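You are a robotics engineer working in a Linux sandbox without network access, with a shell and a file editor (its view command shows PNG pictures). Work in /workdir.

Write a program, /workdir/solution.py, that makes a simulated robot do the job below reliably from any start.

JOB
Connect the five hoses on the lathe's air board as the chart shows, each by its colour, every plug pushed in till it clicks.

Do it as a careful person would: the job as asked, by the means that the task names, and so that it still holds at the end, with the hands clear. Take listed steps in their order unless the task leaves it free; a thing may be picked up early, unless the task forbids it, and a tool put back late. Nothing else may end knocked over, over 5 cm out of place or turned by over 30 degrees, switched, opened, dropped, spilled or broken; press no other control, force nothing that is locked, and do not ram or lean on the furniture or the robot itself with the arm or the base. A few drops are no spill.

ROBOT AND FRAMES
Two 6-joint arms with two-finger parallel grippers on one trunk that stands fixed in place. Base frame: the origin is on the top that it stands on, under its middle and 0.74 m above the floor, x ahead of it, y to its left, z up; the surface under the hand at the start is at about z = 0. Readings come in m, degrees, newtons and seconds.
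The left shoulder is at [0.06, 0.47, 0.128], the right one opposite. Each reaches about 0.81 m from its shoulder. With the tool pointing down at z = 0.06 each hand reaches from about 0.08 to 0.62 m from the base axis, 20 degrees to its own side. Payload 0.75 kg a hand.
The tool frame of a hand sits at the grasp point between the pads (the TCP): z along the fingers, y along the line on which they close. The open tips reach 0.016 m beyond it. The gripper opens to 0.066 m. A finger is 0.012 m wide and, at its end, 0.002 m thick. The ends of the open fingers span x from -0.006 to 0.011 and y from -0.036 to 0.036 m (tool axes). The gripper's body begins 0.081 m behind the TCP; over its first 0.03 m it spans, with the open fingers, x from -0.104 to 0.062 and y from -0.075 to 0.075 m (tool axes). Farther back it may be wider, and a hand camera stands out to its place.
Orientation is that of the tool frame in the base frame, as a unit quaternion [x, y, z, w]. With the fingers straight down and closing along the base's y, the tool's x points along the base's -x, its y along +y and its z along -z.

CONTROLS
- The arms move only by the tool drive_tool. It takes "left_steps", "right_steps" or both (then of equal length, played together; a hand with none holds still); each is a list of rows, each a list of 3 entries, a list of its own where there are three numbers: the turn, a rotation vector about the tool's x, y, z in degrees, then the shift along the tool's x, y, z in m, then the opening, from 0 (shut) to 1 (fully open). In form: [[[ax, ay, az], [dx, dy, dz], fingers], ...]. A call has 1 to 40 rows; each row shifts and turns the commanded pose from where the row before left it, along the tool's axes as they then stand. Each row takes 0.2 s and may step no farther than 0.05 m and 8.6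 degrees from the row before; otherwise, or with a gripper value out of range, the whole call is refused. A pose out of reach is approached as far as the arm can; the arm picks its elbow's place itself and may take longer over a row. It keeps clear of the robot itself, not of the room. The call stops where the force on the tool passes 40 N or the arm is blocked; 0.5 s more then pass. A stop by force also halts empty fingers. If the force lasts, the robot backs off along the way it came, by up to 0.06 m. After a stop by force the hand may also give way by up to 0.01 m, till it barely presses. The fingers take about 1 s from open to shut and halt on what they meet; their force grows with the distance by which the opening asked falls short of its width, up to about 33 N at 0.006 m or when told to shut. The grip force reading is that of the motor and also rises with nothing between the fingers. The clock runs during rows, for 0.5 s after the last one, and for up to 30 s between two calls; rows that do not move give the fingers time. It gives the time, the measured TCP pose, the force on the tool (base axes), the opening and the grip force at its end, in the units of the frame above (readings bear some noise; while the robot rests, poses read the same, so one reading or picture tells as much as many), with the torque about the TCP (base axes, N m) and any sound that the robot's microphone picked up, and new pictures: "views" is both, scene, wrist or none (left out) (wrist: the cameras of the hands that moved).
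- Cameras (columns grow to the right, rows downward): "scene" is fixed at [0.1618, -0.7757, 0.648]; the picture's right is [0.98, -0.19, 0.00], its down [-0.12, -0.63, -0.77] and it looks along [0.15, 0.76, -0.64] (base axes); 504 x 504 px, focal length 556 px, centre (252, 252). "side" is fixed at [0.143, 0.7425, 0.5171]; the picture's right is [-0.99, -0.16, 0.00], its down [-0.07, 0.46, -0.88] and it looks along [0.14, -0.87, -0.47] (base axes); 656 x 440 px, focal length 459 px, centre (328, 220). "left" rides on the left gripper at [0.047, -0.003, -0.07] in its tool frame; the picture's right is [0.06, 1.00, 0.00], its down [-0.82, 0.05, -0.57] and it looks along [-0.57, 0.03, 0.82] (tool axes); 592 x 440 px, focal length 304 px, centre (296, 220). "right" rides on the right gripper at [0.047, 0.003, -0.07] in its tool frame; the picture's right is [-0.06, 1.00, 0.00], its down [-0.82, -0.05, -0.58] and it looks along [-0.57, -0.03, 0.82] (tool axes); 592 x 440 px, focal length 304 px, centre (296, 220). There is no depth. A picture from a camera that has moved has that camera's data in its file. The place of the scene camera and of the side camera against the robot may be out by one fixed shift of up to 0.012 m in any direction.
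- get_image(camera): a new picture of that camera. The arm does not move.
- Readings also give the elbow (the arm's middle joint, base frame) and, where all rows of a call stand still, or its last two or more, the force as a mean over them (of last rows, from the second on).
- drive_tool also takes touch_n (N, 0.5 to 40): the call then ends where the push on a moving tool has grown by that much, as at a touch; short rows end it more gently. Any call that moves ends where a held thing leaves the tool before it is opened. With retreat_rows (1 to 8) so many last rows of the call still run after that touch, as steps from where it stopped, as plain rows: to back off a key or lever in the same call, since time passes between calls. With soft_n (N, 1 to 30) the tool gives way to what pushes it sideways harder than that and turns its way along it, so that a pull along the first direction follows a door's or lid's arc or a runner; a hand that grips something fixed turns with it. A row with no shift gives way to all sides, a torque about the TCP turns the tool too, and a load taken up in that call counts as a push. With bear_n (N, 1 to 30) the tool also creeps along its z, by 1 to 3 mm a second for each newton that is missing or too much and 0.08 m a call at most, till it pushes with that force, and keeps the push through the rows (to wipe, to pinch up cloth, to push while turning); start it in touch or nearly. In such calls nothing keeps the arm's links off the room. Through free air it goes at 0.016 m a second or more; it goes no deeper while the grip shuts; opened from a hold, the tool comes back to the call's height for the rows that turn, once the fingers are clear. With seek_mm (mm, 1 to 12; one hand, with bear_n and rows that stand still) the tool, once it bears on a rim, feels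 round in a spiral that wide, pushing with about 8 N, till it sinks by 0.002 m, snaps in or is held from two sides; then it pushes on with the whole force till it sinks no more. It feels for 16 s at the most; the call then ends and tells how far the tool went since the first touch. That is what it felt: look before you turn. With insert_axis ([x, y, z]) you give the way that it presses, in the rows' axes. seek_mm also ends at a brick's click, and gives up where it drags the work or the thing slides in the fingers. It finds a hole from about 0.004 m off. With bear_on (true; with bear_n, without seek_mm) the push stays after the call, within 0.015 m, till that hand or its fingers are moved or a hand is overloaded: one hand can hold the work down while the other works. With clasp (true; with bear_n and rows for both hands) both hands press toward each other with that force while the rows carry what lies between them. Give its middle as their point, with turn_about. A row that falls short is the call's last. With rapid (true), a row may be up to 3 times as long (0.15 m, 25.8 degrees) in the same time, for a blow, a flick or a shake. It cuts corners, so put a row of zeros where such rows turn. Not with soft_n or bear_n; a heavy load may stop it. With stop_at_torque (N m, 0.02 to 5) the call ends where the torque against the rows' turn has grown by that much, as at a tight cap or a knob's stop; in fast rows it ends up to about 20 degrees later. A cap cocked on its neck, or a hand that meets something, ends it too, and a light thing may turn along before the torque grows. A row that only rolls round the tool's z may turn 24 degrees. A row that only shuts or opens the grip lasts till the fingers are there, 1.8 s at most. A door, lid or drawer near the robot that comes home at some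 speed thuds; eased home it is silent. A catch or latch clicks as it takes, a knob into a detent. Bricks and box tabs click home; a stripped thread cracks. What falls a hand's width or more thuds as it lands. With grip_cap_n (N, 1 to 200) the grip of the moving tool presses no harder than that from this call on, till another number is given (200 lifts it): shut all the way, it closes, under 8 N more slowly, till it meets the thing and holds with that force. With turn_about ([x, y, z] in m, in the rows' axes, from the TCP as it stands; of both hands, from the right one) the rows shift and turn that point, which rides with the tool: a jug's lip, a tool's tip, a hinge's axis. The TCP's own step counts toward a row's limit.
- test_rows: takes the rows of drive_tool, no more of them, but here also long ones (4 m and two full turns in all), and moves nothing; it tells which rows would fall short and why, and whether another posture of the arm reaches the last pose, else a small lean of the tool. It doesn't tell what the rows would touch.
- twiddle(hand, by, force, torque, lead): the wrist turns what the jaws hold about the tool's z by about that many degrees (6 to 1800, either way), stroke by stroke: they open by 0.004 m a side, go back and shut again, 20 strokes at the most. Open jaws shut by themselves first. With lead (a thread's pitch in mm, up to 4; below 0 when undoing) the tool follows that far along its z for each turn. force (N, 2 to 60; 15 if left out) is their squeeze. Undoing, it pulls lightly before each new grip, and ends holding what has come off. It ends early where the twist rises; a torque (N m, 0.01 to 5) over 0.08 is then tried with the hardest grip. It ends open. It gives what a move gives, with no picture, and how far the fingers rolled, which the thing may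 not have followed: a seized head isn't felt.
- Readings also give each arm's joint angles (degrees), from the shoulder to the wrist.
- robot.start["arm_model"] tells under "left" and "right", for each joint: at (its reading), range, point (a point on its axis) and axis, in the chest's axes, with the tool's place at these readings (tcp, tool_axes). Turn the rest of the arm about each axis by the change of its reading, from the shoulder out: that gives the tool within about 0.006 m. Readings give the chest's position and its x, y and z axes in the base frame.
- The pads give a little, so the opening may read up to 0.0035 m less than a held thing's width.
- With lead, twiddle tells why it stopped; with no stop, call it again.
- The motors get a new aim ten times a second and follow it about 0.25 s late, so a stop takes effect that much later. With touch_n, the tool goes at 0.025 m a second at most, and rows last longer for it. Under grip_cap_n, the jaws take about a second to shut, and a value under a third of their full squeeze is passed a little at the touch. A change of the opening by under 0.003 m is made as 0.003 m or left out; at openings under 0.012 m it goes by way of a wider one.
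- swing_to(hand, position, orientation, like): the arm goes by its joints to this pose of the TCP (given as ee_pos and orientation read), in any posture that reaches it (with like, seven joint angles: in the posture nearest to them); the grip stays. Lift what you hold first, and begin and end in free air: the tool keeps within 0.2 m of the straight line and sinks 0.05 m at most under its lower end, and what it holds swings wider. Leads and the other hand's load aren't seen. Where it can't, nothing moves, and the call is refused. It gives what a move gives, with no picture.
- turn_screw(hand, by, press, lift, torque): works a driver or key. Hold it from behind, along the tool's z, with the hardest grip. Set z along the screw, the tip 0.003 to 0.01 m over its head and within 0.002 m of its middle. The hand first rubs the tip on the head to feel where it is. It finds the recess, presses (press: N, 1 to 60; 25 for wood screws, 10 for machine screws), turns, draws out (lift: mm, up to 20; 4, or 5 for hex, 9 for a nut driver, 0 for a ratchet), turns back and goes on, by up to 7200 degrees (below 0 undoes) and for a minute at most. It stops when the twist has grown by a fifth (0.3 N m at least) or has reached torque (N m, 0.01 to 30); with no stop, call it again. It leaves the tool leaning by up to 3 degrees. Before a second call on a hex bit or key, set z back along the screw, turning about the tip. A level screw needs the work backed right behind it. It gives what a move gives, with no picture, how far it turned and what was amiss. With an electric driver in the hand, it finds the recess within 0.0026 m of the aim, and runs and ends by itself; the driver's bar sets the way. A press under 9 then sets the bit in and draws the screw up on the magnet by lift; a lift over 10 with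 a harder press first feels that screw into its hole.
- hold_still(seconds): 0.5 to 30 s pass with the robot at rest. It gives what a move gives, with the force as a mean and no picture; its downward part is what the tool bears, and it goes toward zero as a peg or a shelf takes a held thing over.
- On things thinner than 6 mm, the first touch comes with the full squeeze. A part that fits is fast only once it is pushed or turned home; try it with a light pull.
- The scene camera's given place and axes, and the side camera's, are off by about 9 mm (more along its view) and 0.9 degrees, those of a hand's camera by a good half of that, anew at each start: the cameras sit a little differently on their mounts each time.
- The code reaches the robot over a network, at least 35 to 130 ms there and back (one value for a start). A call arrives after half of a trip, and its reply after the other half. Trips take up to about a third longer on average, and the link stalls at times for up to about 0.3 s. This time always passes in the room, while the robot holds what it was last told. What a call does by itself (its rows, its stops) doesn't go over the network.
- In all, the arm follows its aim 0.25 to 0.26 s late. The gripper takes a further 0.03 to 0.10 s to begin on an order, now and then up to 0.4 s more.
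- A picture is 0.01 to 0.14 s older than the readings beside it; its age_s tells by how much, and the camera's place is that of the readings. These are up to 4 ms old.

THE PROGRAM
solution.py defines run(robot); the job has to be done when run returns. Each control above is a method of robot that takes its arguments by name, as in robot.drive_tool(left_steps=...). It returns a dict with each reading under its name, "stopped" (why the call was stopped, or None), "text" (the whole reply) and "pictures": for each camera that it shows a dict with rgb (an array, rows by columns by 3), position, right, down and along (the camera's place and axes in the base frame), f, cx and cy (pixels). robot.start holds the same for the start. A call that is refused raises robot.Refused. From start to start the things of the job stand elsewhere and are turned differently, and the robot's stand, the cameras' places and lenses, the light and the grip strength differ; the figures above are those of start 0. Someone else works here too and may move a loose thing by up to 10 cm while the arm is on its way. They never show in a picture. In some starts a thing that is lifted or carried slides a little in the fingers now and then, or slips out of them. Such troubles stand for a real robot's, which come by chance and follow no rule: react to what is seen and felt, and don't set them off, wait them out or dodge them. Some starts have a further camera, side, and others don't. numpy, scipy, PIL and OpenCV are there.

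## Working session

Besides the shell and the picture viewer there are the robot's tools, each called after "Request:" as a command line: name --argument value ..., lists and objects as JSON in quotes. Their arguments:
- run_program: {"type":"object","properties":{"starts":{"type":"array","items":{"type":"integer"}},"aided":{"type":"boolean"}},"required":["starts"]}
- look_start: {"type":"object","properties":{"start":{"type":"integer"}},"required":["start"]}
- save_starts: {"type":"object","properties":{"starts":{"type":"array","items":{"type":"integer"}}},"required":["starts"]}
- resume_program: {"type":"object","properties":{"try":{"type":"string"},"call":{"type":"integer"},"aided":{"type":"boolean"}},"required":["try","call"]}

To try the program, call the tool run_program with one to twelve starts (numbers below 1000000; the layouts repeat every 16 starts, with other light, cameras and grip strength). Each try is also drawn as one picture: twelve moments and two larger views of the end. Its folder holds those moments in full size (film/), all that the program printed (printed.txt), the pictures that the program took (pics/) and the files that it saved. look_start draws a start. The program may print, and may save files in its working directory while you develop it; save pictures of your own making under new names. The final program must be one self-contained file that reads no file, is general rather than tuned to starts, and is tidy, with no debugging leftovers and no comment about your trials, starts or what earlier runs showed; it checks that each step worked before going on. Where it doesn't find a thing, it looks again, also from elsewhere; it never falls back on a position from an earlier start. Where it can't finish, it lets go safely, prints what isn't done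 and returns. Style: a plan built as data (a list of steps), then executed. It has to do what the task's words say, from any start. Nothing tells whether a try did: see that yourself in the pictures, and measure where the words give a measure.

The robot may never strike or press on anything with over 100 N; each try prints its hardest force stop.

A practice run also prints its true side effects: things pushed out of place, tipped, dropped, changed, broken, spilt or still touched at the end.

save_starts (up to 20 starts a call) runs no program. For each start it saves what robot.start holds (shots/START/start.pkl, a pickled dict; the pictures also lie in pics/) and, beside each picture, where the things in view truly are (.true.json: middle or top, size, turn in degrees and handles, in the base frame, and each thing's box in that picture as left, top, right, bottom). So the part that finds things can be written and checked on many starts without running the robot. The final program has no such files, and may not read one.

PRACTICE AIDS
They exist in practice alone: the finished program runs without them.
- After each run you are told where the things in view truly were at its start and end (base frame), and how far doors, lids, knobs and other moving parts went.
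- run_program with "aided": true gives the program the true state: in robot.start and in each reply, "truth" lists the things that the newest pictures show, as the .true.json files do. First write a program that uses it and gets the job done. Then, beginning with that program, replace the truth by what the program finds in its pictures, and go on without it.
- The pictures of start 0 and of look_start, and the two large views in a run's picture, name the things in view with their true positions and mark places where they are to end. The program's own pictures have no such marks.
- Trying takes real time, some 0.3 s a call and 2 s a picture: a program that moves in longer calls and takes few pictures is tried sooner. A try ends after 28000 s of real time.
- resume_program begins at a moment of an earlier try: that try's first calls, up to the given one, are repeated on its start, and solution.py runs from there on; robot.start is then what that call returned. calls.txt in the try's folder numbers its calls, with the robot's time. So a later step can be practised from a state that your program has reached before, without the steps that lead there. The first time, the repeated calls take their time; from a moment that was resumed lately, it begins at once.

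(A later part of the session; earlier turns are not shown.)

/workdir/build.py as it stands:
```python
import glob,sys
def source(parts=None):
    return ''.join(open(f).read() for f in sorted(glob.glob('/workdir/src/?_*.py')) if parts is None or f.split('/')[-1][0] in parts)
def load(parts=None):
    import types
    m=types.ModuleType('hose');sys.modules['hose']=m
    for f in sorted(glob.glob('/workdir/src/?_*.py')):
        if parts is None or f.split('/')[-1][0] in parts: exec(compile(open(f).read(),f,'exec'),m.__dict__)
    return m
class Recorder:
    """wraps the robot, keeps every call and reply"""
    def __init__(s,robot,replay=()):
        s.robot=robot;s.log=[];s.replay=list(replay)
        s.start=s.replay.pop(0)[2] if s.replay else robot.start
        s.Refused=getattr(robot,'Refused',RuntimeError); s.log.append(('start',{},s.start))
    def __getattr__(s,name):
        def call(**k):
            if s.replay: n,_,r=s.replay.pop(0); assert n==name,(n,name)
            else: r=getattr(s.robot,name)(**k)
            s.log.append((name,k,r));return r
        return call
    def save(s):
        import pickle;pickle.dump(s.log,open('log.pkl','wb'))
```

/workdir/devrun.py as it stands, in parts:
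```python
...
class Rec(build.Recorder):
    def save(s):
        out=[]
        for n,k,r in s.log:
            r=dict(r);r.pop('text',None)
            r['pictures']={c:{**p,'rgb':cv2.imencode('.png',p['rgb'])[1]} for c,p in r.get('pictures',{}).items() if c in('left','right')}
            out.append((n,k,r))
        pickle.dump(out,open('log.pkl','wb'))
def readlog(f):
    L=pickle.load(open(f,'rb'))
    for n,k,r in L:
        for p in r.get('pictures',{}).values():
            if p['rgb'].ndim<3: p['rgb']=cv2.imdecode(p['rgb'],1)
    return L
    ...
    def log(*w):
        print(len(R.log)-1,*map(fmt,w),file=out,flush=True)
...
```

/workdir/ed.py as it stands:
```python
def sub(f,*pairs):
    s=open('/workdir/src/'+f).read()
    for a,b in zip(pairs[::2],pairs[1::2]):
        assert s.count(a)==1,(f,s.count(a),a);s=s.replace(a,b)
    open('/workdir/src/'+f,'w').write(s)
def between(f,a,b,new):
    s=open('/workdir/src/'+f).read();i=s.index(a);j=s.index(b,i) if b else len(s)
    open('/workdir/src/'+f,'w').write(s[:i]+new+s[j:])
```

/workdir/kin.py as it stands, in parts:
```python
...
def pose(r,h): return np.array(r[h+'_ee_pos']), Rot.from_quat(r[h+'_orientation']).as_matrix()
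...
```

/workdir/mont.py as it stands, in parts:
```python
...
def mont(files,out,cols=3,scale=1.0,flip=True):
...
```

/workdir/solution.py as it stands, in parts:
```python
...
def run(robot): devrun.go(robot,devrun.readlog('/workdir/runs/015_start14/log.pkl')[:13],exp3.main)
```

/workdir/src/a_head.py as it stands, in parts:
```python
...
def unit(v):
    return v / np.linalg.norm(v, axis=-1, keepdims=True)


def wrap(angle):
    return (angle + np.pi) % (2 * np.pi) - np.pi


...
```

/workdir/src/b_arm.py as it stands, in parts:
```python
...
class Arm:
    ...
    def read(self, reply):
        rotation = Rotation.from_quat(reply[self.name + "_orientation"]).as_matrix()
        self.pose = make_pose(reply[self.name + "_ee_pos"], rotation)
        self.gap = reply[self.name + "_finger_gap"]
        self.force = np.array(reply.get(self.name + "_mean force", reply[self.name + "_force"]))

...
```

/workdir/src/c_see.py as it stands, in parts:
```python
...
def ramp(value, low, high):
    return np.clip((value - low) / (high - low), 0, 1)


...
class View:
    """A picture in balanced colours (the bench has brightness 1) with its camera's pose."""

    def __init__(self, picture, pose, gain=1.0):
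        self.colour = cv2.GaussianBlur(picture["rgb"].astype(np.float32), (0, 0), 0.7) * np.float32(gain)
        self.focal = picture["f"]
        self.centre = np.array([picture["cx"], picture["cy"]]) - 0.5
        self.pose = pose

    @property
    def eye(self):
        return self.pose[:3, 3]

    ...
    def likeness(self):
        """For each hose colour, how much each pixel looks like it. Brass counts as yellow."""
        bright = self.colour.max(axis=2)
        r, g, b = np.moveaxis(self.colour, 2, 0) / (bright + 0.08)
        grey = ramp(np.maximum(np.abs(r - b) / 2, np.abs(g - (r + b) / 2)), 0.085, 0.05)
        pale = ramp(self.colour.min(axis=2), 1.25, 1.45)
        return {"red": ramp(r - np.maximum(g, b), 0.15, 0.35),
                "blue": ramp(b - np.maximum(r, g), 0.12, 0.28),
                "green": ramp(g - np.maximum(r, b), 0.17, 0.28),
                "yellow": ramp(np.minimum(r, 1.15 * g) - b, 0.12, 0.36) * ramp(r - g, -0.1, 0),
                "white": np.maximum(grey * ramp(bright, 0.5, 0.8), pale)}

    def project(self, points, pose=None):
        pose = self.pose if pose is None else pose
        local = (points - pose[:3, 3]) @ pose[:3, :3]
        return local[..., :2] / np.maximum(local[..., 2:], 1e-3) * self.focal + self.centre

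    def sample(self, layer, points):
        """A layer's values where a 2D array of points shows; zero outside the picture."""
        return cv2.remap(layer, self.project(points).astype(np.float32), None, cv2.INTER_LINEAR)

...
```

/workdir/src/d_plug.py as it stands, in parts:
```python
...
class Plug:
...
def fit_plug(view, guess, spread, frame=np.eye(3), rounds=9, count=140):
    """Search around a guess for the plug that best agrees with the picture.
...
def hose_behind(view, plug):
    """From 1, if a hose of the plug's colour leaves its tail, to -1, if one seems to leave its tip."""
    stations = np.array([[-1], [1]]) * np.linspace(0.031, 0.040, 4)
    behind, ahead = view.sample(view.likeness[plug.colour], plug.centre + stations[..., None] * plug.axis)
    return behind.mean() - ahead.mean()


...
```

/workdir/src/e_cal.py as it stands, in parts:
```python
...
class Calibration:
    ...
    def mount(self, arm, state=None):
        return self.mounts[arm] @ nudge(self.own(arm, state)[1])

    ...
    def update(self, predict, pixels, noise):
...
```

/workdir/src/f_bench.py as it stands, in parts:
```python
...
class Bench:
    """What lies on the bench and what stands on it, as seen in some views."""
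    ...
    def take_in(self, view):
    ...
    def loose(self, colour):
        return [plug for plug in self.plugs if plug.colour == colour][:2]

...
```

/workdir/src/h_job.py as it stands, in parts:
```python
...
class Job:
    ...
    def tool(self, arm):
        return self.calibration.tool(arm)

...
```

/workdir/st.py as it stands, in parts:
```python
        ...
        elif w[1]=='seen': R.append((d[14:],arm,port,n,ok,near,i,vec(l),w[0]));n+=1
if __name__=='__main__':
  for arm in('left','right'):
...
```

View /workdir/v/t.png

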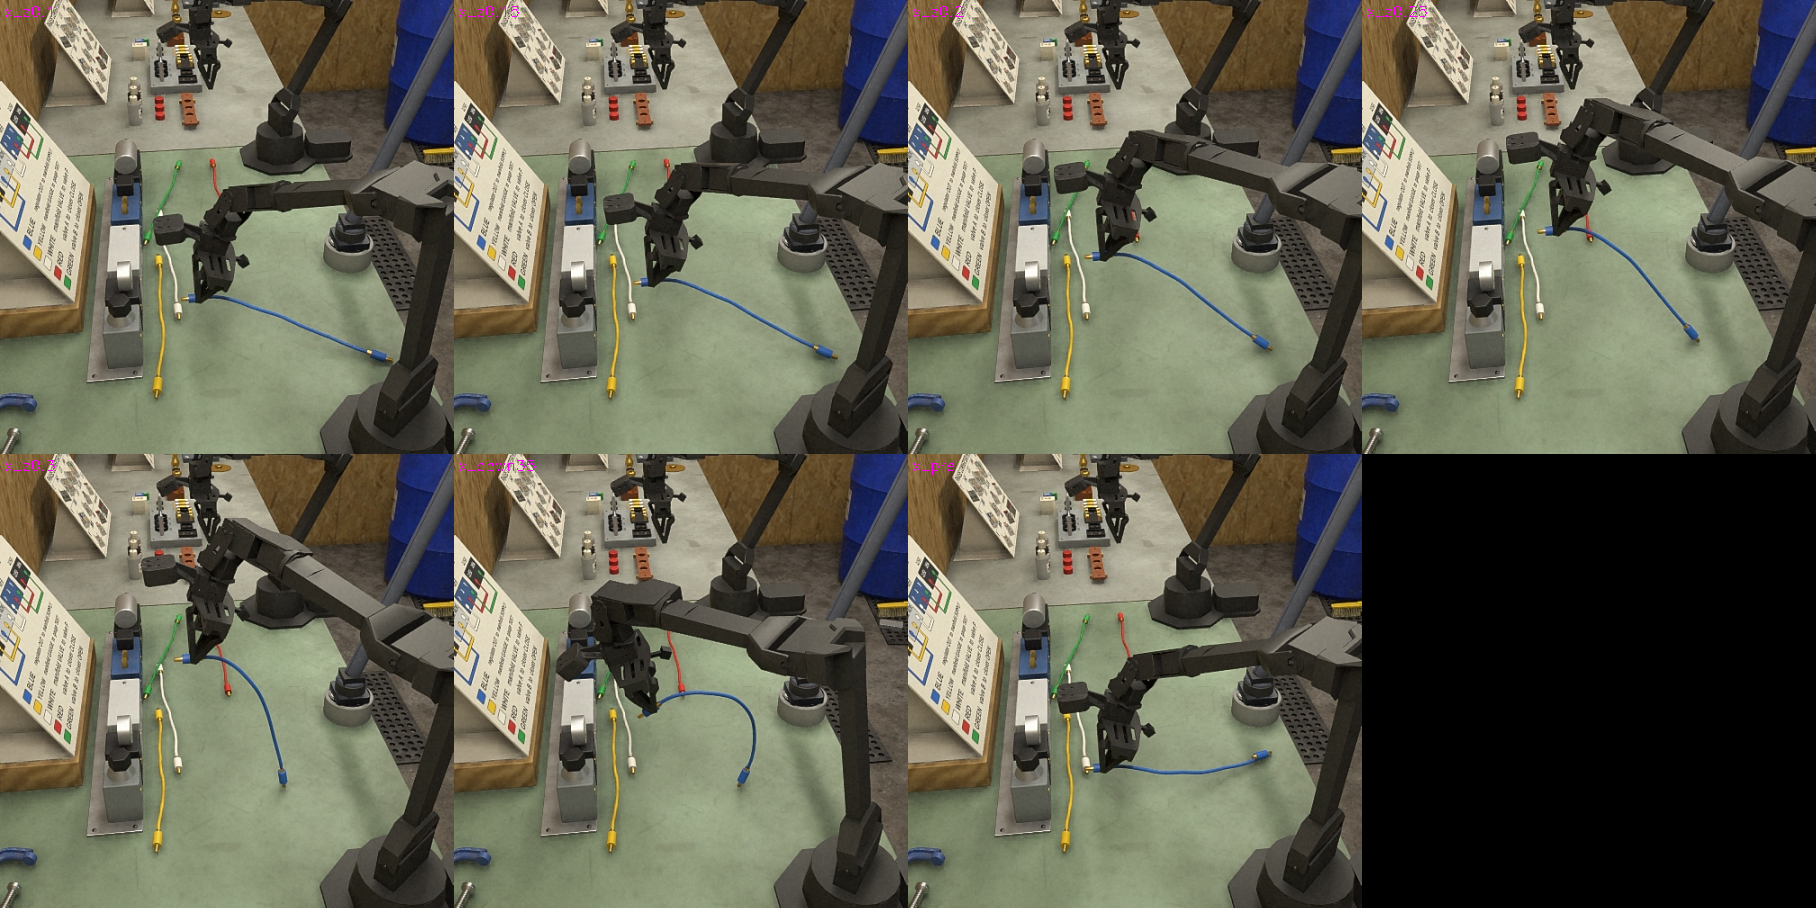

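```bash
cd /workdir && cat > capture.py <<'EOF'
"""replay a run with its own source; keep, for every View that Job.view made, its call, pose, gain, mount, board, plugged"""
import sys,types,pickle,os,numpy as np,devrun,build
def replay(d,hook=None):
    m=types.ModuleType('hose');sys.modules['hose']=m
    exec(compile(open(f'/workdir/runs/{d}/src.py').read(),'src','exec'),m.__dict__)
    L=devrun.readlog(f'/workdir/runs/{d}/log.pkl');R=build.Recorder(None,L)
    if hook: hook(m,R)
    try: m.run(R)
    except AttributeError as e: print('ended',e)
    return m,R
def views(d):
    f=f'/workdir/runs/{d}/views.pkl'
    if not os.path.exists(f):
        out=[]
        def hook(m,R):
            old=m.Job.view
            def view(s,arm,*a,**k):
                r=old(s,arm,*a,**k);v=r[0] if isinstance(r,tuple) else r
                fr=sys._getframe(1)
                while fr.f_code.co_name.startswith('<'): fr=fr.f_back
                t=fr.f_locals.get('task')
                g=lambda p:None if p is None else (p.colour,p.centre.copy(),p.axis.copy())
                out.append(dict(call=len(R.log)-1,arm=arm.name,pose=v.pose.copy(),gain=s.gains[arm],mount=s.calibration.mount(arm),board=s.board,plugged=set(s.plugged),
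                    kind=fr.f_code.co_name,held=g(t.held) if t else None,plug=g(t.plug) if t else None,port=t.port if t else None,tool=s.tool(arm),gap=arm.gap))
                return r
            m.Job.view=view
        replay(d,hook);pickle.dump(out,open(f,'wb'))
    V=pickle.load(open(f,'rb'));L=devrun.readlog(f'/workdir/runs/{d}/log.pkl')
    for v in V:
        i=v['call']
        while v['arm'] not in L[i][2].get('pictures',{}): i-=1
        v['picture']=L[i][2]['pictures'][v['arm']];v['truth']=L[i][2].get('truth');v['run']=d
    return V
if __name__=='__main__':
    for d in sys.argv[1:]: print(d,len(views(d)))
EOF
(time python3 capture.py 015_start0 015_start14) 2>&1 | grep -v '^$' | head -4 & python3 capture.py 015_start1 015_start2; wait
python3 - <<'EOF'
import devrun,collections
K=collections.Counter()
for d in ('015_start0','016_start14'):
    for n,k,r in devrun.readlog(f'runs/{d}/log.pkl'):
        K.update(r.keys())
print([k for k in K if K[k]<100])
EOF
```

```text
015_start1 171
015_start2 110
015_start0 129
015_start14 190
real	1m41.160s
user	1m36.905s
['arm_model', 'left_mean force', 'right_mean force', 'taken', 'the left tool went since the first touch', 'stopped in row 2 (left hand)', 'stops so far']
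```

```bash
cd /workdir && cat > t_held.py <<'EOF'
import capture,build,numpy as np,cv2,mont,sys
np.set_printoptions(precision=2,suppress=True,linewidth=200)
V=[v for d in ('015_start0','015_start1','015_start2','015_start14') for v in capture.views(d) if v['kind']=='look_at_held' and v['held'][0]=='white']
H=build.load()
ims=[]
for v in V[::3]:
    w=H.View(v['picture'],v['mount'],v['gain']);p=H.Plug(*v['held'])
    up=H.unit(np.cross(p.axis,H.Y));up*=np.sign(up@(w.eye-p.centre))
    pts=np.array([[p.centre+s*p.axis+up*.0075*np.cos(a)+H.Y*.0075*np.sin(a) for s in (-.01,0,.01)] for a in (0,.9)])
    out=np.array([[p.centre+s*p.axis+H.Y*y for s,y in ((0,.011),(.008,-.011))]])
    print(v['run'],v['call'],w.sample(w.colour,pts).reshape(-1),'|',w.sample(w.colour,out).reshape(-1))
    ims.append(np.hstack([np.clip(w.colour[110:280,240:360,::-1]*160,0,255).astype(np.uint8),np.dstack([w.likeness['white'][110:280,240:360]*255]*3).astype(np.uint8)])[::-1,::-1].copy())
mont.mont(ims,'v/t.png',4,1.8)
EOF
python3 t_held.py
```

```text
015_start1 166 [0.4  0.37 0.31 0.51 0.44 0.35 1.04 0.96 0.85 0.14 0.11 0.06 0.37 0.34 0.3  0.4  0.47 0.6 ] | [0.12 0.11 0.06 0.13 0.13 0.11]
015_start1 179 [0.5  0.47 0.42 0.6  0.56 0.5  0.8  0.78 0.74 0.24 0.23 0.2  0.27 0.24 0.19 0.56 0.54 0.47] | [0.16 0.15 0.12 0.17 0.17 0.12]
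015_start1 182 [0.45 0.43 0.39 0.48 0.45 0.4  0.57 0.54 0.49 0.24 0.22 0.19 0.23 0.2  0.14 0.48 0.46 0.39] | [0.12 0.1  0.08 0.15 0.14 0.1 ]
015_start1 222 [0.47 0.43 0.37 0.51 0.44 0.33 1.23 1.21 1.19 0.19 0.16 0.12 0.42 0.39 0.35 0.61 0.64 0.71] | [0.15 0.13 0.08 0.14 0.13 0.12]
015_start1 235 [0.88 0.86 0.85 0.55 0.52 0.49 0.49 0.45 0.41 0.51 0.5  0.5  0.31 0.29 0.25 0.37 0.35 0.29] | [0.2  0.19 0.17 0.17 0.17 0.13]
015_start2 61 [0.37 0.34 0.29 0.39 0.36 0.32 0.39 0.36 0.3  0.32 0.31 0.31 0.24 0.22 0.19 0.42 0.42 0.43] | [0.13 0.12 0.09 0.13 0.13 0.1 ]
015_start2 123 [0.42 0.41 0.4  0.35 0.35 0.35 0.25 0.24 0.25 0.4  0.4  0.38 0.08 0.08 0.08 0.24 0.22 0.17] | [0.13 0.12 0.09 0.18 0.18 0.15]
015_start14 331 [0.64 0.63 0.6  0.51 0.46 0.41 1.15 1.15 1.11 0.33 0.31 0.28 0.5  0.47 0.42 1.21 1.21 1.2 ] | [0.22 0.2  0.17 0.2  0.19 0.17]
015_start14 353 [0.49 0.47 0.43 0.45 0.41 0.35 1.11 1.1  1.08 0.41 0.4  0.36 0.37 0.35 0.3  1.18 1.18 1.14] | [0.21 0.22 0.17 0.17 0.17 0.14]
015_start14 368 [0.74 0.74 0.72 0.42 0.43 0.41 0.39 0.4  0.39 0.67 0.66 0.63 0.26 0.25 0.23 0.74 0.75 0.72] | [0.27 0.28 0.22 0.16 0.16 0.13]
```

View /workdir/v/t.png

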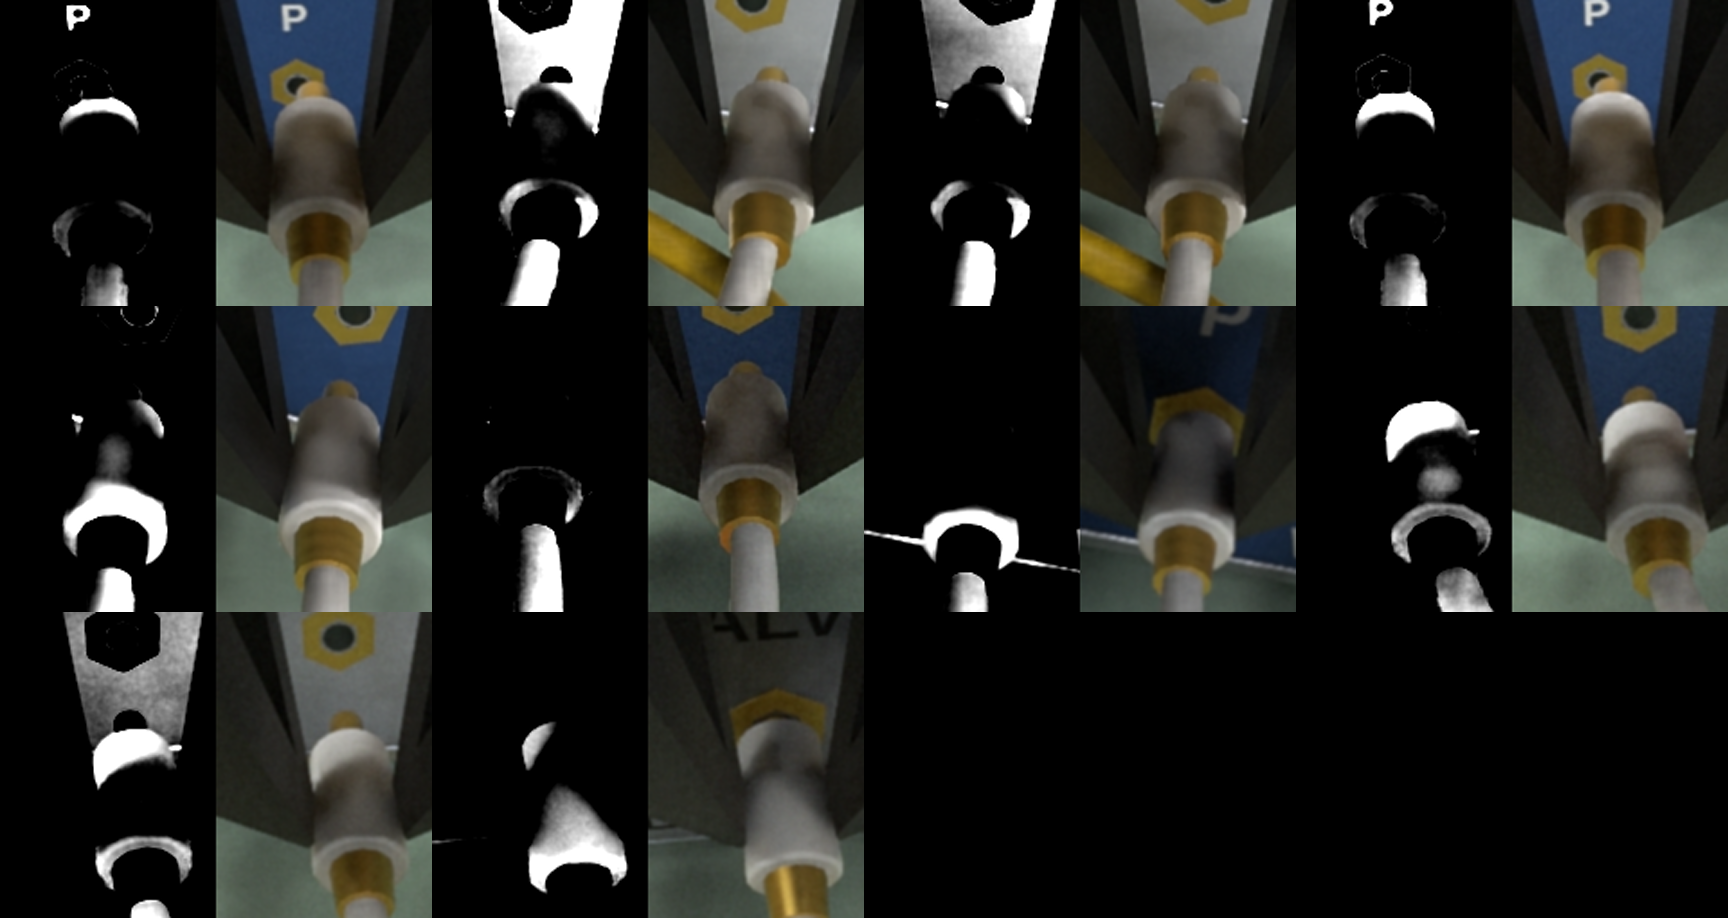

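```bash
cd /workdir && python3 - <<'EOF'
from ed import *
sub('c_see.py','''    def __init__(self, picture, pose, gain=1.0):
''','''    def __init__(self, picture, pose, gain=1.0, shaded=False):
''','''        self.pose = pose

    @property
    def eye''','''        self.pose = pose
        self.shaded = shaded  # between the fingers, where white looks dark and brownish

    @property
    def eye''','''        grey = ramp(np.maximum(np.abs(r - b) / 2, np.abs(g - (r + b) / 2)), 0.085, 0.05)
        pale = ramp(self.colour.min(axis=2), 1.25, 1.45)
''','''        if self.shaded:
            white = ramp(bright, 0.15, 0.28) * ramp(np.maximum(g, b) - r, 0.08, 0.03) * ramp(r - b, 0.42, 0.3)
        else:
            grey = ramp(np.maximum(np.abs(r - b) / 2, np.abs(g - (r + b) / 2)), 0.085, 0.05)
            white = np.maximum(grey * ramp(bright, 0.5, 0.8), ramp(self.colour.min(axis=2), 1.25, 1.45))
''','''np.maximum(grey * ramp(bright, 0.5, 0.8), pale)}''','white}')
EOF
cat > t_held.py <<'EOF'
import capture,build,numpy as np,cv2,mont,sys
np.set_printoptions(precision=1,suppress=True,linewidth=200)
def outline(H,w,p,im,sc,org=(0,0),col=(255,0,255)):
    F=np.array([p.axis,H.unit(np.cross(p.axis,[.1,.2,1])),H.unit(np.cross(p.axis,np.cross(p.axis,[.1,.2,1])))])
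    for s,r in ((-.013,.0075),(.013,.0075),(.025,.002),(-.021,.0044)):
        a=np.linspace(0,6.28,24)[:,None];P=w.project(p.centre+s*F[0]+r*(np.cos(a)*F[1]+np.sin(a)*F[2]))
        for q in P: cv2.circle(im,tuple(np.round((q-org+.5)*sc-.5).astype(int).tolist()),1,col,-1)
if __name__=='__main__':
  V=[v for d in ('015_start1','015_start2','015_start14') for v in capture.views(d) if v['kind']=='look_at_held' and v['held'][0]=='white']
  H=build.load();ims=[];D=H.DEG
  for k,v in enumerate(V):
    w=H.View(v['picture'],v['mount'],v['gain'],True);p=H.Plug(*v['held'])
    f=H.fit_plug(w,p,np.array([.003,.0006,.002,0,3*D,1.5*D]),np.array([p.axis,H.Y,np.cross(p.axis,H.Y)]).T,rounds=12,count=200)
    print(v['run'][4:],v['call'],f.centre*1e3,f.tip*1e3,round(f.match,2),end='; ')
    if k%3==0:
        im=cv2.resize(np.clip(w.colour[110:280,240:360,::-1]*200,0,255).astype(np.uint8),None,fx=2.5,fy=2.5,interpolation=cv2.INTER_CUBIC);outline(H,w,f,im,2.5,(240,110));ims.append(im[::-1,::-1].copy())
  mont.mont(ims,'v/t.png',5,1)
EOF
python3 t_held.py
```

```text
start1 166 [ 0.5 -0.4 11.2] [-23.4  -0.5  18.5] 0.59; start1 167 [ 0.7 -0.5 10.9] [-23.2  -1.1  18.3] 0.6; start1 178 [-1.1  0.2 12.4] [-24.8   0.2  20.2] 0.51; start1 179 [-1.6  0.3 12.9] [-25.3   0.2  20.6] 0.48; start1 180 [-2.3 -0.1 13.9] [-26.1  -0.4  21.4] 0.46; start1 181 [-2.2 -0.1 13.6] [-26.   -0.5  21.1] 0.47; start1 182 [-2.4  0.  14.3] [-26.3  -0.1  21.7] 0.47; start1 183 [-2.6  0.1 14.6] [-26.5   0.2  22. ] 0.48; start1 189 [-0.7  0.  12.3] [-24.3   0.1  20.4] 0.53; start1 222 [-1.3 -0.5 12.3] [-25.2  -0.7  19.7] 0.59; start1 223 [-1.1 -0.5 11.9] [-24.9  -0.8  19.6] 0.58; start1 234 [ 2.1  0.1 10.9] [-21.8   0.1  18.4] 0.6; start1 235 [ 1.4 -0.  12. ] [-22.5  -0.2  19.1] 0.59; start1 241 [ 1.9  0.1 11. ] [-22.3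   0.3  17.5] 0.51; start2 60 [ 0.6 -0.1 12.6] [-23.1  -0.2  20.4] 0.6; start2 61 [ 1.2 -0.2 11.5] [-22.4  -0.5  19.5] 0.58; start2 113 [ 1.   0.1 12. ] [-22.8   0.1  19.7] 0.57; start2 114 [ 1.5 -0.1 11.3] [-22.2  -0.2  19. ] 0.55; start2 123 [ 1.8 -0.5 11.7] [-21.9  -1.4  19.8] 0.49; start14 329 [-0.8 -0.1 13.8] [-24.6  -0.1  21.4] 0.6; start14 330 [-0.7 -0.3 13.9] [-24.5  -0.4  21.4] 0.61; start14 331 [-0.6 -0.3 13.8] [-24.4  -0.3  21.2] 0.59; start14 341 [-0.5 -0.1 13.5] [-24.3   0.7  21.2] 0.57; start14 352 [ 1.1 -0.1 17.7] [-22.7  -0.5  25.1] 0.48; start14 353 [ 0.4 -0.4 19.2] [-23.6  -0.7  26.1] 0.51; start14 360 [ 1.5 -0.1 16.3] [-23.3   0.1  19.6] 0.53; start14 362 [ 0.9 -0.1 17.7] [-23.9   0.6  20.6] 0.52; start14 368 [ 1.5 -0.1 16.3] [-23.4   0.3  18. ] 0.57; 
```

View /workdir/v/t.png

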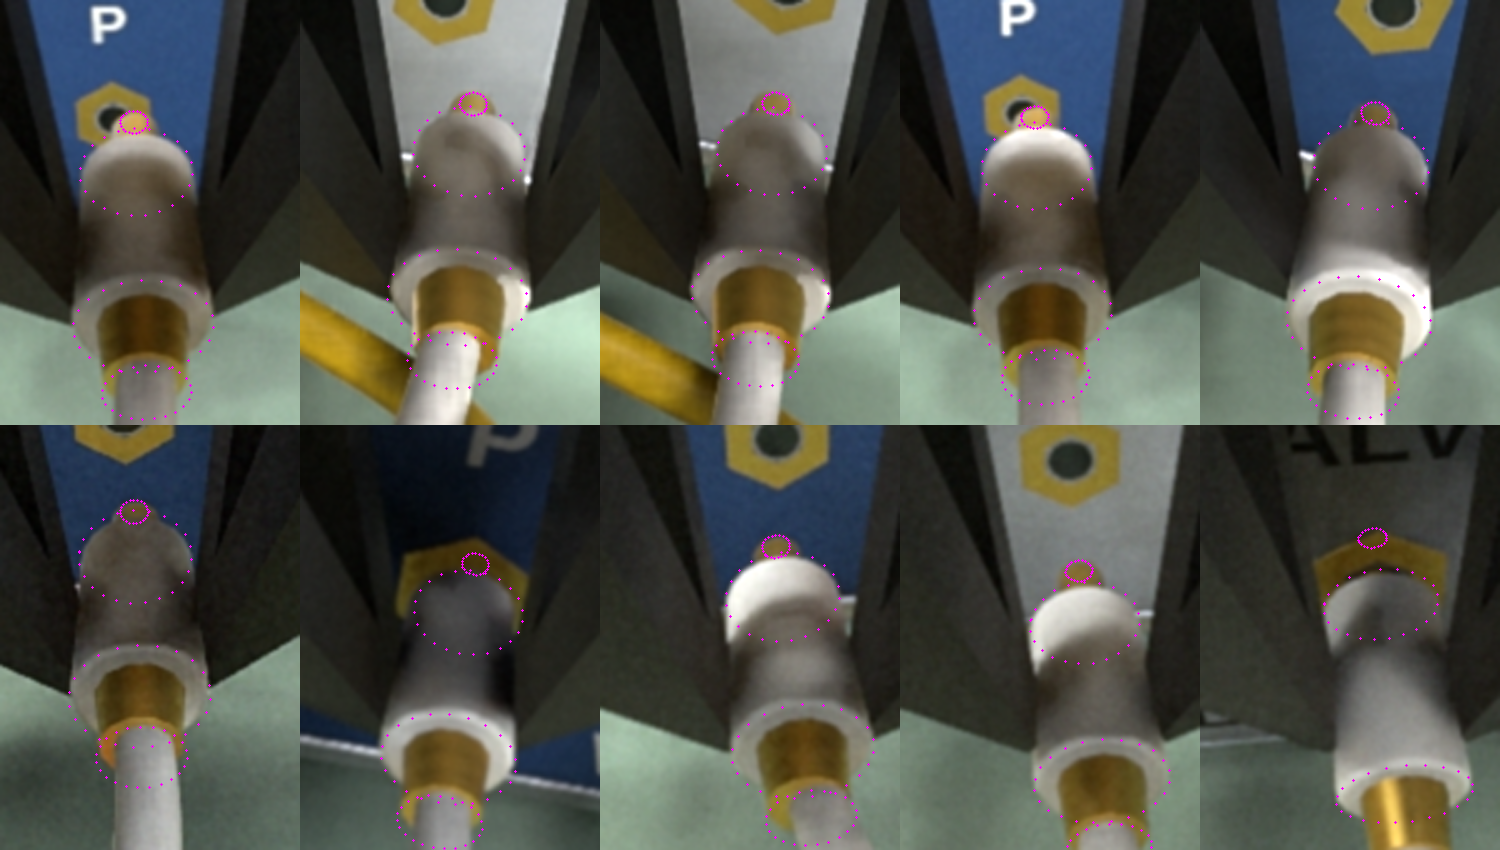

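```bash
cd /workdir && cat > t_bench.py <<'EOF'
"""python3 t_bench.py run call... : draws what Bench finds in those views"""
import capture,build,numpy as np,cv2,mont,sys
np.set_printoptions(precision=1,suppress=True,linewidth=200)
H=None;ims=[];sc=float(sys.argv[2])
for a in sys.argv[3:]:
    if '_start' in a: V=capture.views(a);H=build.load();continue
    for v in V:
        if str(v['call'])==a or str(v['call'])+v['arm'][0]==a:
            w=H.View(v['picture'],v['pose'],v['gain']);b=H.Bench(v['board'],v['plugged']);b.take_in(w)
            im=np.ascontiguousarray(v['picture']['rgb'][...,::-1])
            print(v['call'],v['arm'],[(p.colour,(p.centre*1e3).round().tolist(),round(p.yaw/H.DEG),round(float(p.match),2)) for p in b.plugs])
            for p in b.plugs:
                q=w.project(np.array([p.centre,p.centre+.04*p.axis])).round().astype(int).tolist();cv2.arrowedLine(im,q[0],q[1],(255,0,255),1,tipLength=.2)
            im=cv2.resize(im[::-1,::-1],None,fx=sc,fy=sc);cv2.putText(im,a,(4,16),0,.5,(255,0,255),1);ims.append(im)
mont.mont(ims,'v/t.png',int(sys.argv[1]),1)
EOF
grep -E "^(8|88) (task|bench)" runs/015_start0/o.txt runs/015_start1/o.txt | grep task; python3 t_bench.py 3 1 015_start0 6l 7l 9r 015_start1 87r 88r 89r
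```

```text
runs/015_start0/o.txt:8 task right GAUGE (268.0 -25.6 8.1) 20.00 0.0000 0.0000 2.87
runs/015_start1/o.txt:8 task left OUT (220.0 264.3 7.8) 20.00 0.0000 0.0000 3.48
runs/015_start1/o.txt:88 task right P (395.4 32.4 7.0) 12.00 -28.00 0.0000 7.22
6 left [('white', [302.0, 90.0, 8.0], 104, 0.77), ('yellow', [309.0, 307.0, 8.0], 81, 0.72)]
7 left [('white', [301.0, 90.0, 8.0], 103, 0.77), ('blue', [177.0, 285.0, 7.0], 88, 0.74), ('yellow', [267.0, -28.0, 8.0], -97, 0.71), ('yellow', [309.0, 308.0, 7.0], 84, 0.69)]
9 right [('yellow', [310.0, 311.0, 6.0], 86, 0.73), ('white', [303.0, 95.0, 6.0], 101, 0.65), ('yellow', [269.0, -26.0, 8.0], -97, 0.65), ('blue', [177.0, 290.0, 6.0], 87, 0.52)]
87 right [('red', [313.0, -23.0, 7.0], 89, 0.74), ('red', [305.0, -361.0, 8.0], -93, 0.72), ('white', [256.0, -258.0, 10.0], -136, 0.7), ('blue', [284.0, -26.0, 8.0], -95, 0.7), ('green', [327.0, -481.0, 6.0], -97, 0.62)]
88 right [('red', [305.0, -361.0, 8.0], -90, 0.72), ('white', [257.0, -258.0, 9.0], -136, 0.64), ('green', [352.0, -143.0, 7.0], 89, 0.48), ('white', [68.0, -584.0, 7.0], 178, 0.46)]
89 right []
```

View /workdir/v/t.png

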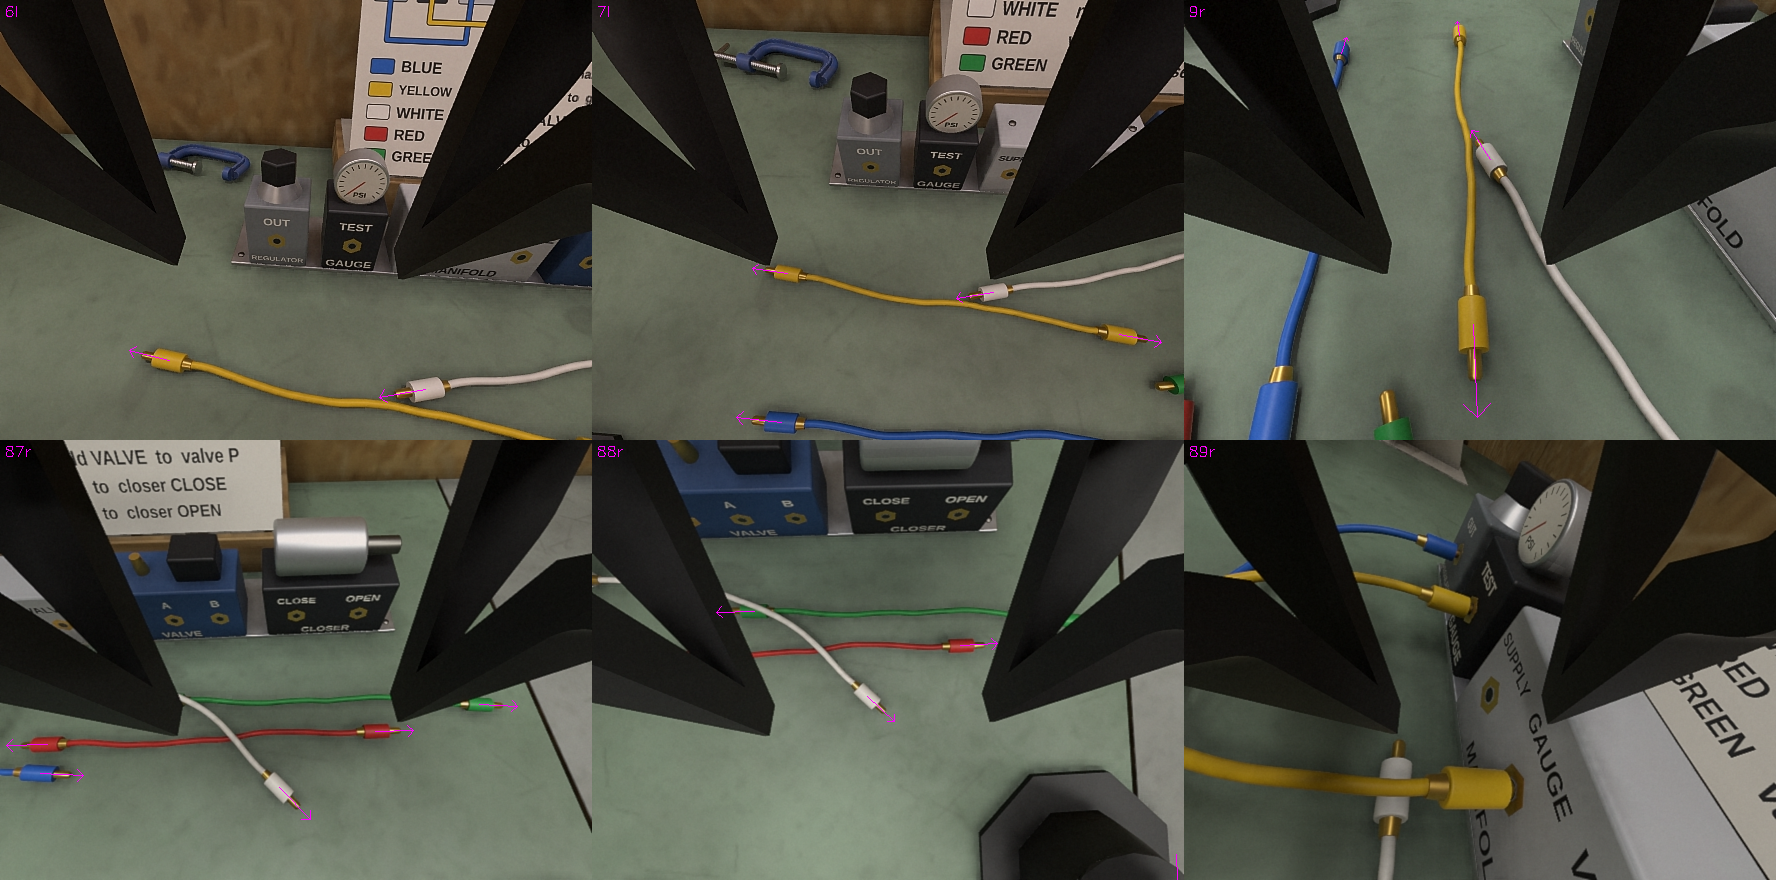

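```bash
cd /workdir && cat > t_survey.py <<'EOF'
import capture,build,numpy as np,sys,itertools
np.set_printoptions(precision=0,suppress=True,linewidth=200)
for d in sys.argv[1:]:
    V=capture.views(d);H=build.load();n=0;errs=[]
    for kind,g in itertools.groupby(V,key=lambda v:v['kind']):
        if kind!='survey': continue
        g=list(g);T=[]
        for v in g:
            for t in v['truth'] or []:
                if t['name'].endswith('plug') and t['centre'][2]<.03 and not any(c==t['name'].split()[0] and np.linalg.norm(p-t['centre'])<.01 for c,p in T): T.append((t['name'].split()[0],np.array(t['centre'])))
        b=H.Bench(g[-1]['board'],g[-1]['plugged']);S=[]
        old=H.lying_plugs
        def lp(view,*a):
            r=old(view,*a);S.extend((p,view.tag,H.hose_behind(view,p)) for p in r);return r
        H.lying_plugs=lp
        for v in g:
            w=H.View(v['picture'],v['pose'],v['gain']);w.tag=f"{v['call']}{v['arm'][0]}";b.take_in(w)
        H.lying_plugs=old
        for c,p in T:
            n+=1;m=[q for q in b.loose(c) if np.linalg.norm(q.centre-p)<.02]
            if not m: print(d,g[-1]['call'],'MISS',c,p*1e3);continue
            errs.append(np.linalg.norm(m[0].centre+.002*m[0].axis-p))
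            s=[(t,round(float(q.match),2),round(float(h),1),round(q.yaw/H.DEG)) for q,t,h in S if q.colour==c and np.linalg.norm(q.centre-p)<.02]
            if any(abs(H.wrap((x[3]*H.DEG-m[0].yaw)))>1 for x in s): print(d,g[-1]['call'],'FLIP',c,round(m[0].yaw/H.DEG),s)
        for c in H.CHART:
            for q in b.loose(c):
                if not any(c==c2 and np.linalg.norm(q.centre-p)<.02 for c2,p in T): print(d,g[-1]['call'],'FALSE',c,q.centre*1e3,[(t,round(float(x.match),2),round(float(h),1)) for x,t,h in S if x is q])
    print(d,n,'plugs, err mm',np.percentile(errs,[50,90,100])*1e3)
EOF
python3 t_survey.py 015_start0 015_start14 > v/a.txt & python3 t_survey.py 015_start1 015_start2; wait; cat v/a.txt
```

```text
015_start1 161 FLIP red 70 [('160l', 0.73, 0.0, -107), ('160r', 0.76, 1.0, 70)]
015_start1 195 FLIP blue 53 [('194l', 0.45, 0.0, -120), ('194r', 0.48, 0.0, 53)]
015_start1 195 FALSE white [  71. -584.    9.] [('195r', 0.47, 1.0)]
015_start1 217 FLIP blue 53 [('216l', 0.46, 0.1, -122), ('216r', 0.48, 0.0, 53)]
015_start1 229 FALSE yellow [339. -46.   3.] [('227l', 0.56, -0.0)]
015_start1 229 FALSE white [  70. -584.    9.] [('229r', 0.45, 0.9)]
015_start1 254 FLIP blue -114 [('246l', 0.48, -0.0, 63), ('246r', 0.71, 0.8, -114), ('249l', 0.5, 0.5, -120), ('249r', 0.71, 0.3, -114), ('251l', 0.49, 0.3, -120), ('251r', 0.7, 1.0, -114)]
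015_start1 68 plugs, err mm [ 5.  9. 11.]
015_start2 8 FLIP yellow -94 [('6l', 0.71, 1.0, -85), ('6r', 0.75, 0.0, -94), ('7r', 0.71, 1.0, -90), ('8l', 0.5, 0.0, 115)]
015_start2 8 FLIP red -93 [('6l', 0.76, 0.0, -93), ('7l', 0.72, 1.0, 85), ('7r', 0.74, 1.0, 86)]
015_start2 55 FLIP red -94 [('53l', 0.77, 0.0, -94), ('54l', 0.71, 1.0, 85), ('54r', 0.74, 1.0, 86)]
015_start2 55 FALSE yellow [275. 170.   8.] [('53l', 0.51, 0.4)]
015_start2 55 FALSE yellow [280. 105.   7.] [('53l', 0.43, 0.1)]
015_start2 129 FALSE yellow [277. 164.   7.] [('127l', 0.49, 0.1)]
015_start2 167 FLIP blue -99 [('158l', 0.69, 0.0, -99), ('159l', 0.62, 0.0, 77), ('160l', 0.59, 1.0, -99), ('161l', 0.69, 0.0, -99), ('162l', 0.62, 0.0, 78), ('163l', 0.59, 1.0, -99), ('164l', 0.71, 0.0, -99), ('165l', 0.72, 0.7, -99)]
015_start2 167 FALSE yellow [279. 163.   8.] [('161l', 0.5, 0.0)]
015_start2 57 plugs, err mm [3. 5. 5.]
015_start0 8 FLIP yellow 83 [('7l', 0.71, 1.0, -97), ('7r', 0.75, 0.0, 83)]
015_start0 14 FLIP yellow 85 [('13l', 0.72, 1.0, -96), ('13r', 0.74, 0.0, 85)]
015_start0 95 FLIP yellow 85 [('94l', 0.71, 1.0, -97), ('94r', 0.73, 0.0, 85)]
015_start0 178 FALSE yellow [290. 100.   9.] [('169l', 0.51, 0.2)]
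015_start0 64 plugs, err mm [6. 7. 9.]
015_start14 8 FLIP green -86 [('6l', 0.55, 0.0, -86), ('8r', 0.43, 1.0, 71)]
015_start14 103 FLIP white -82 [('101r', 0.44, 0.0, 65), ('103r', 0.45, 1.0, -82)]
015_start14 133 FLIP green 74 [('131l', 0.51, 0.0, -84), ('133r', 0.59, 1.0, 74)]
015_start14 145 MISS white [313. 104.   8.]
015_start14 166 MISS white [313. 104.   8.]
015_start14 249 MISS white [313. 104.   8.]
015_start14 324 MISS white [313. 104.   8.]
015_start14 66 plugs, err mm [3. 5. 6.]
```

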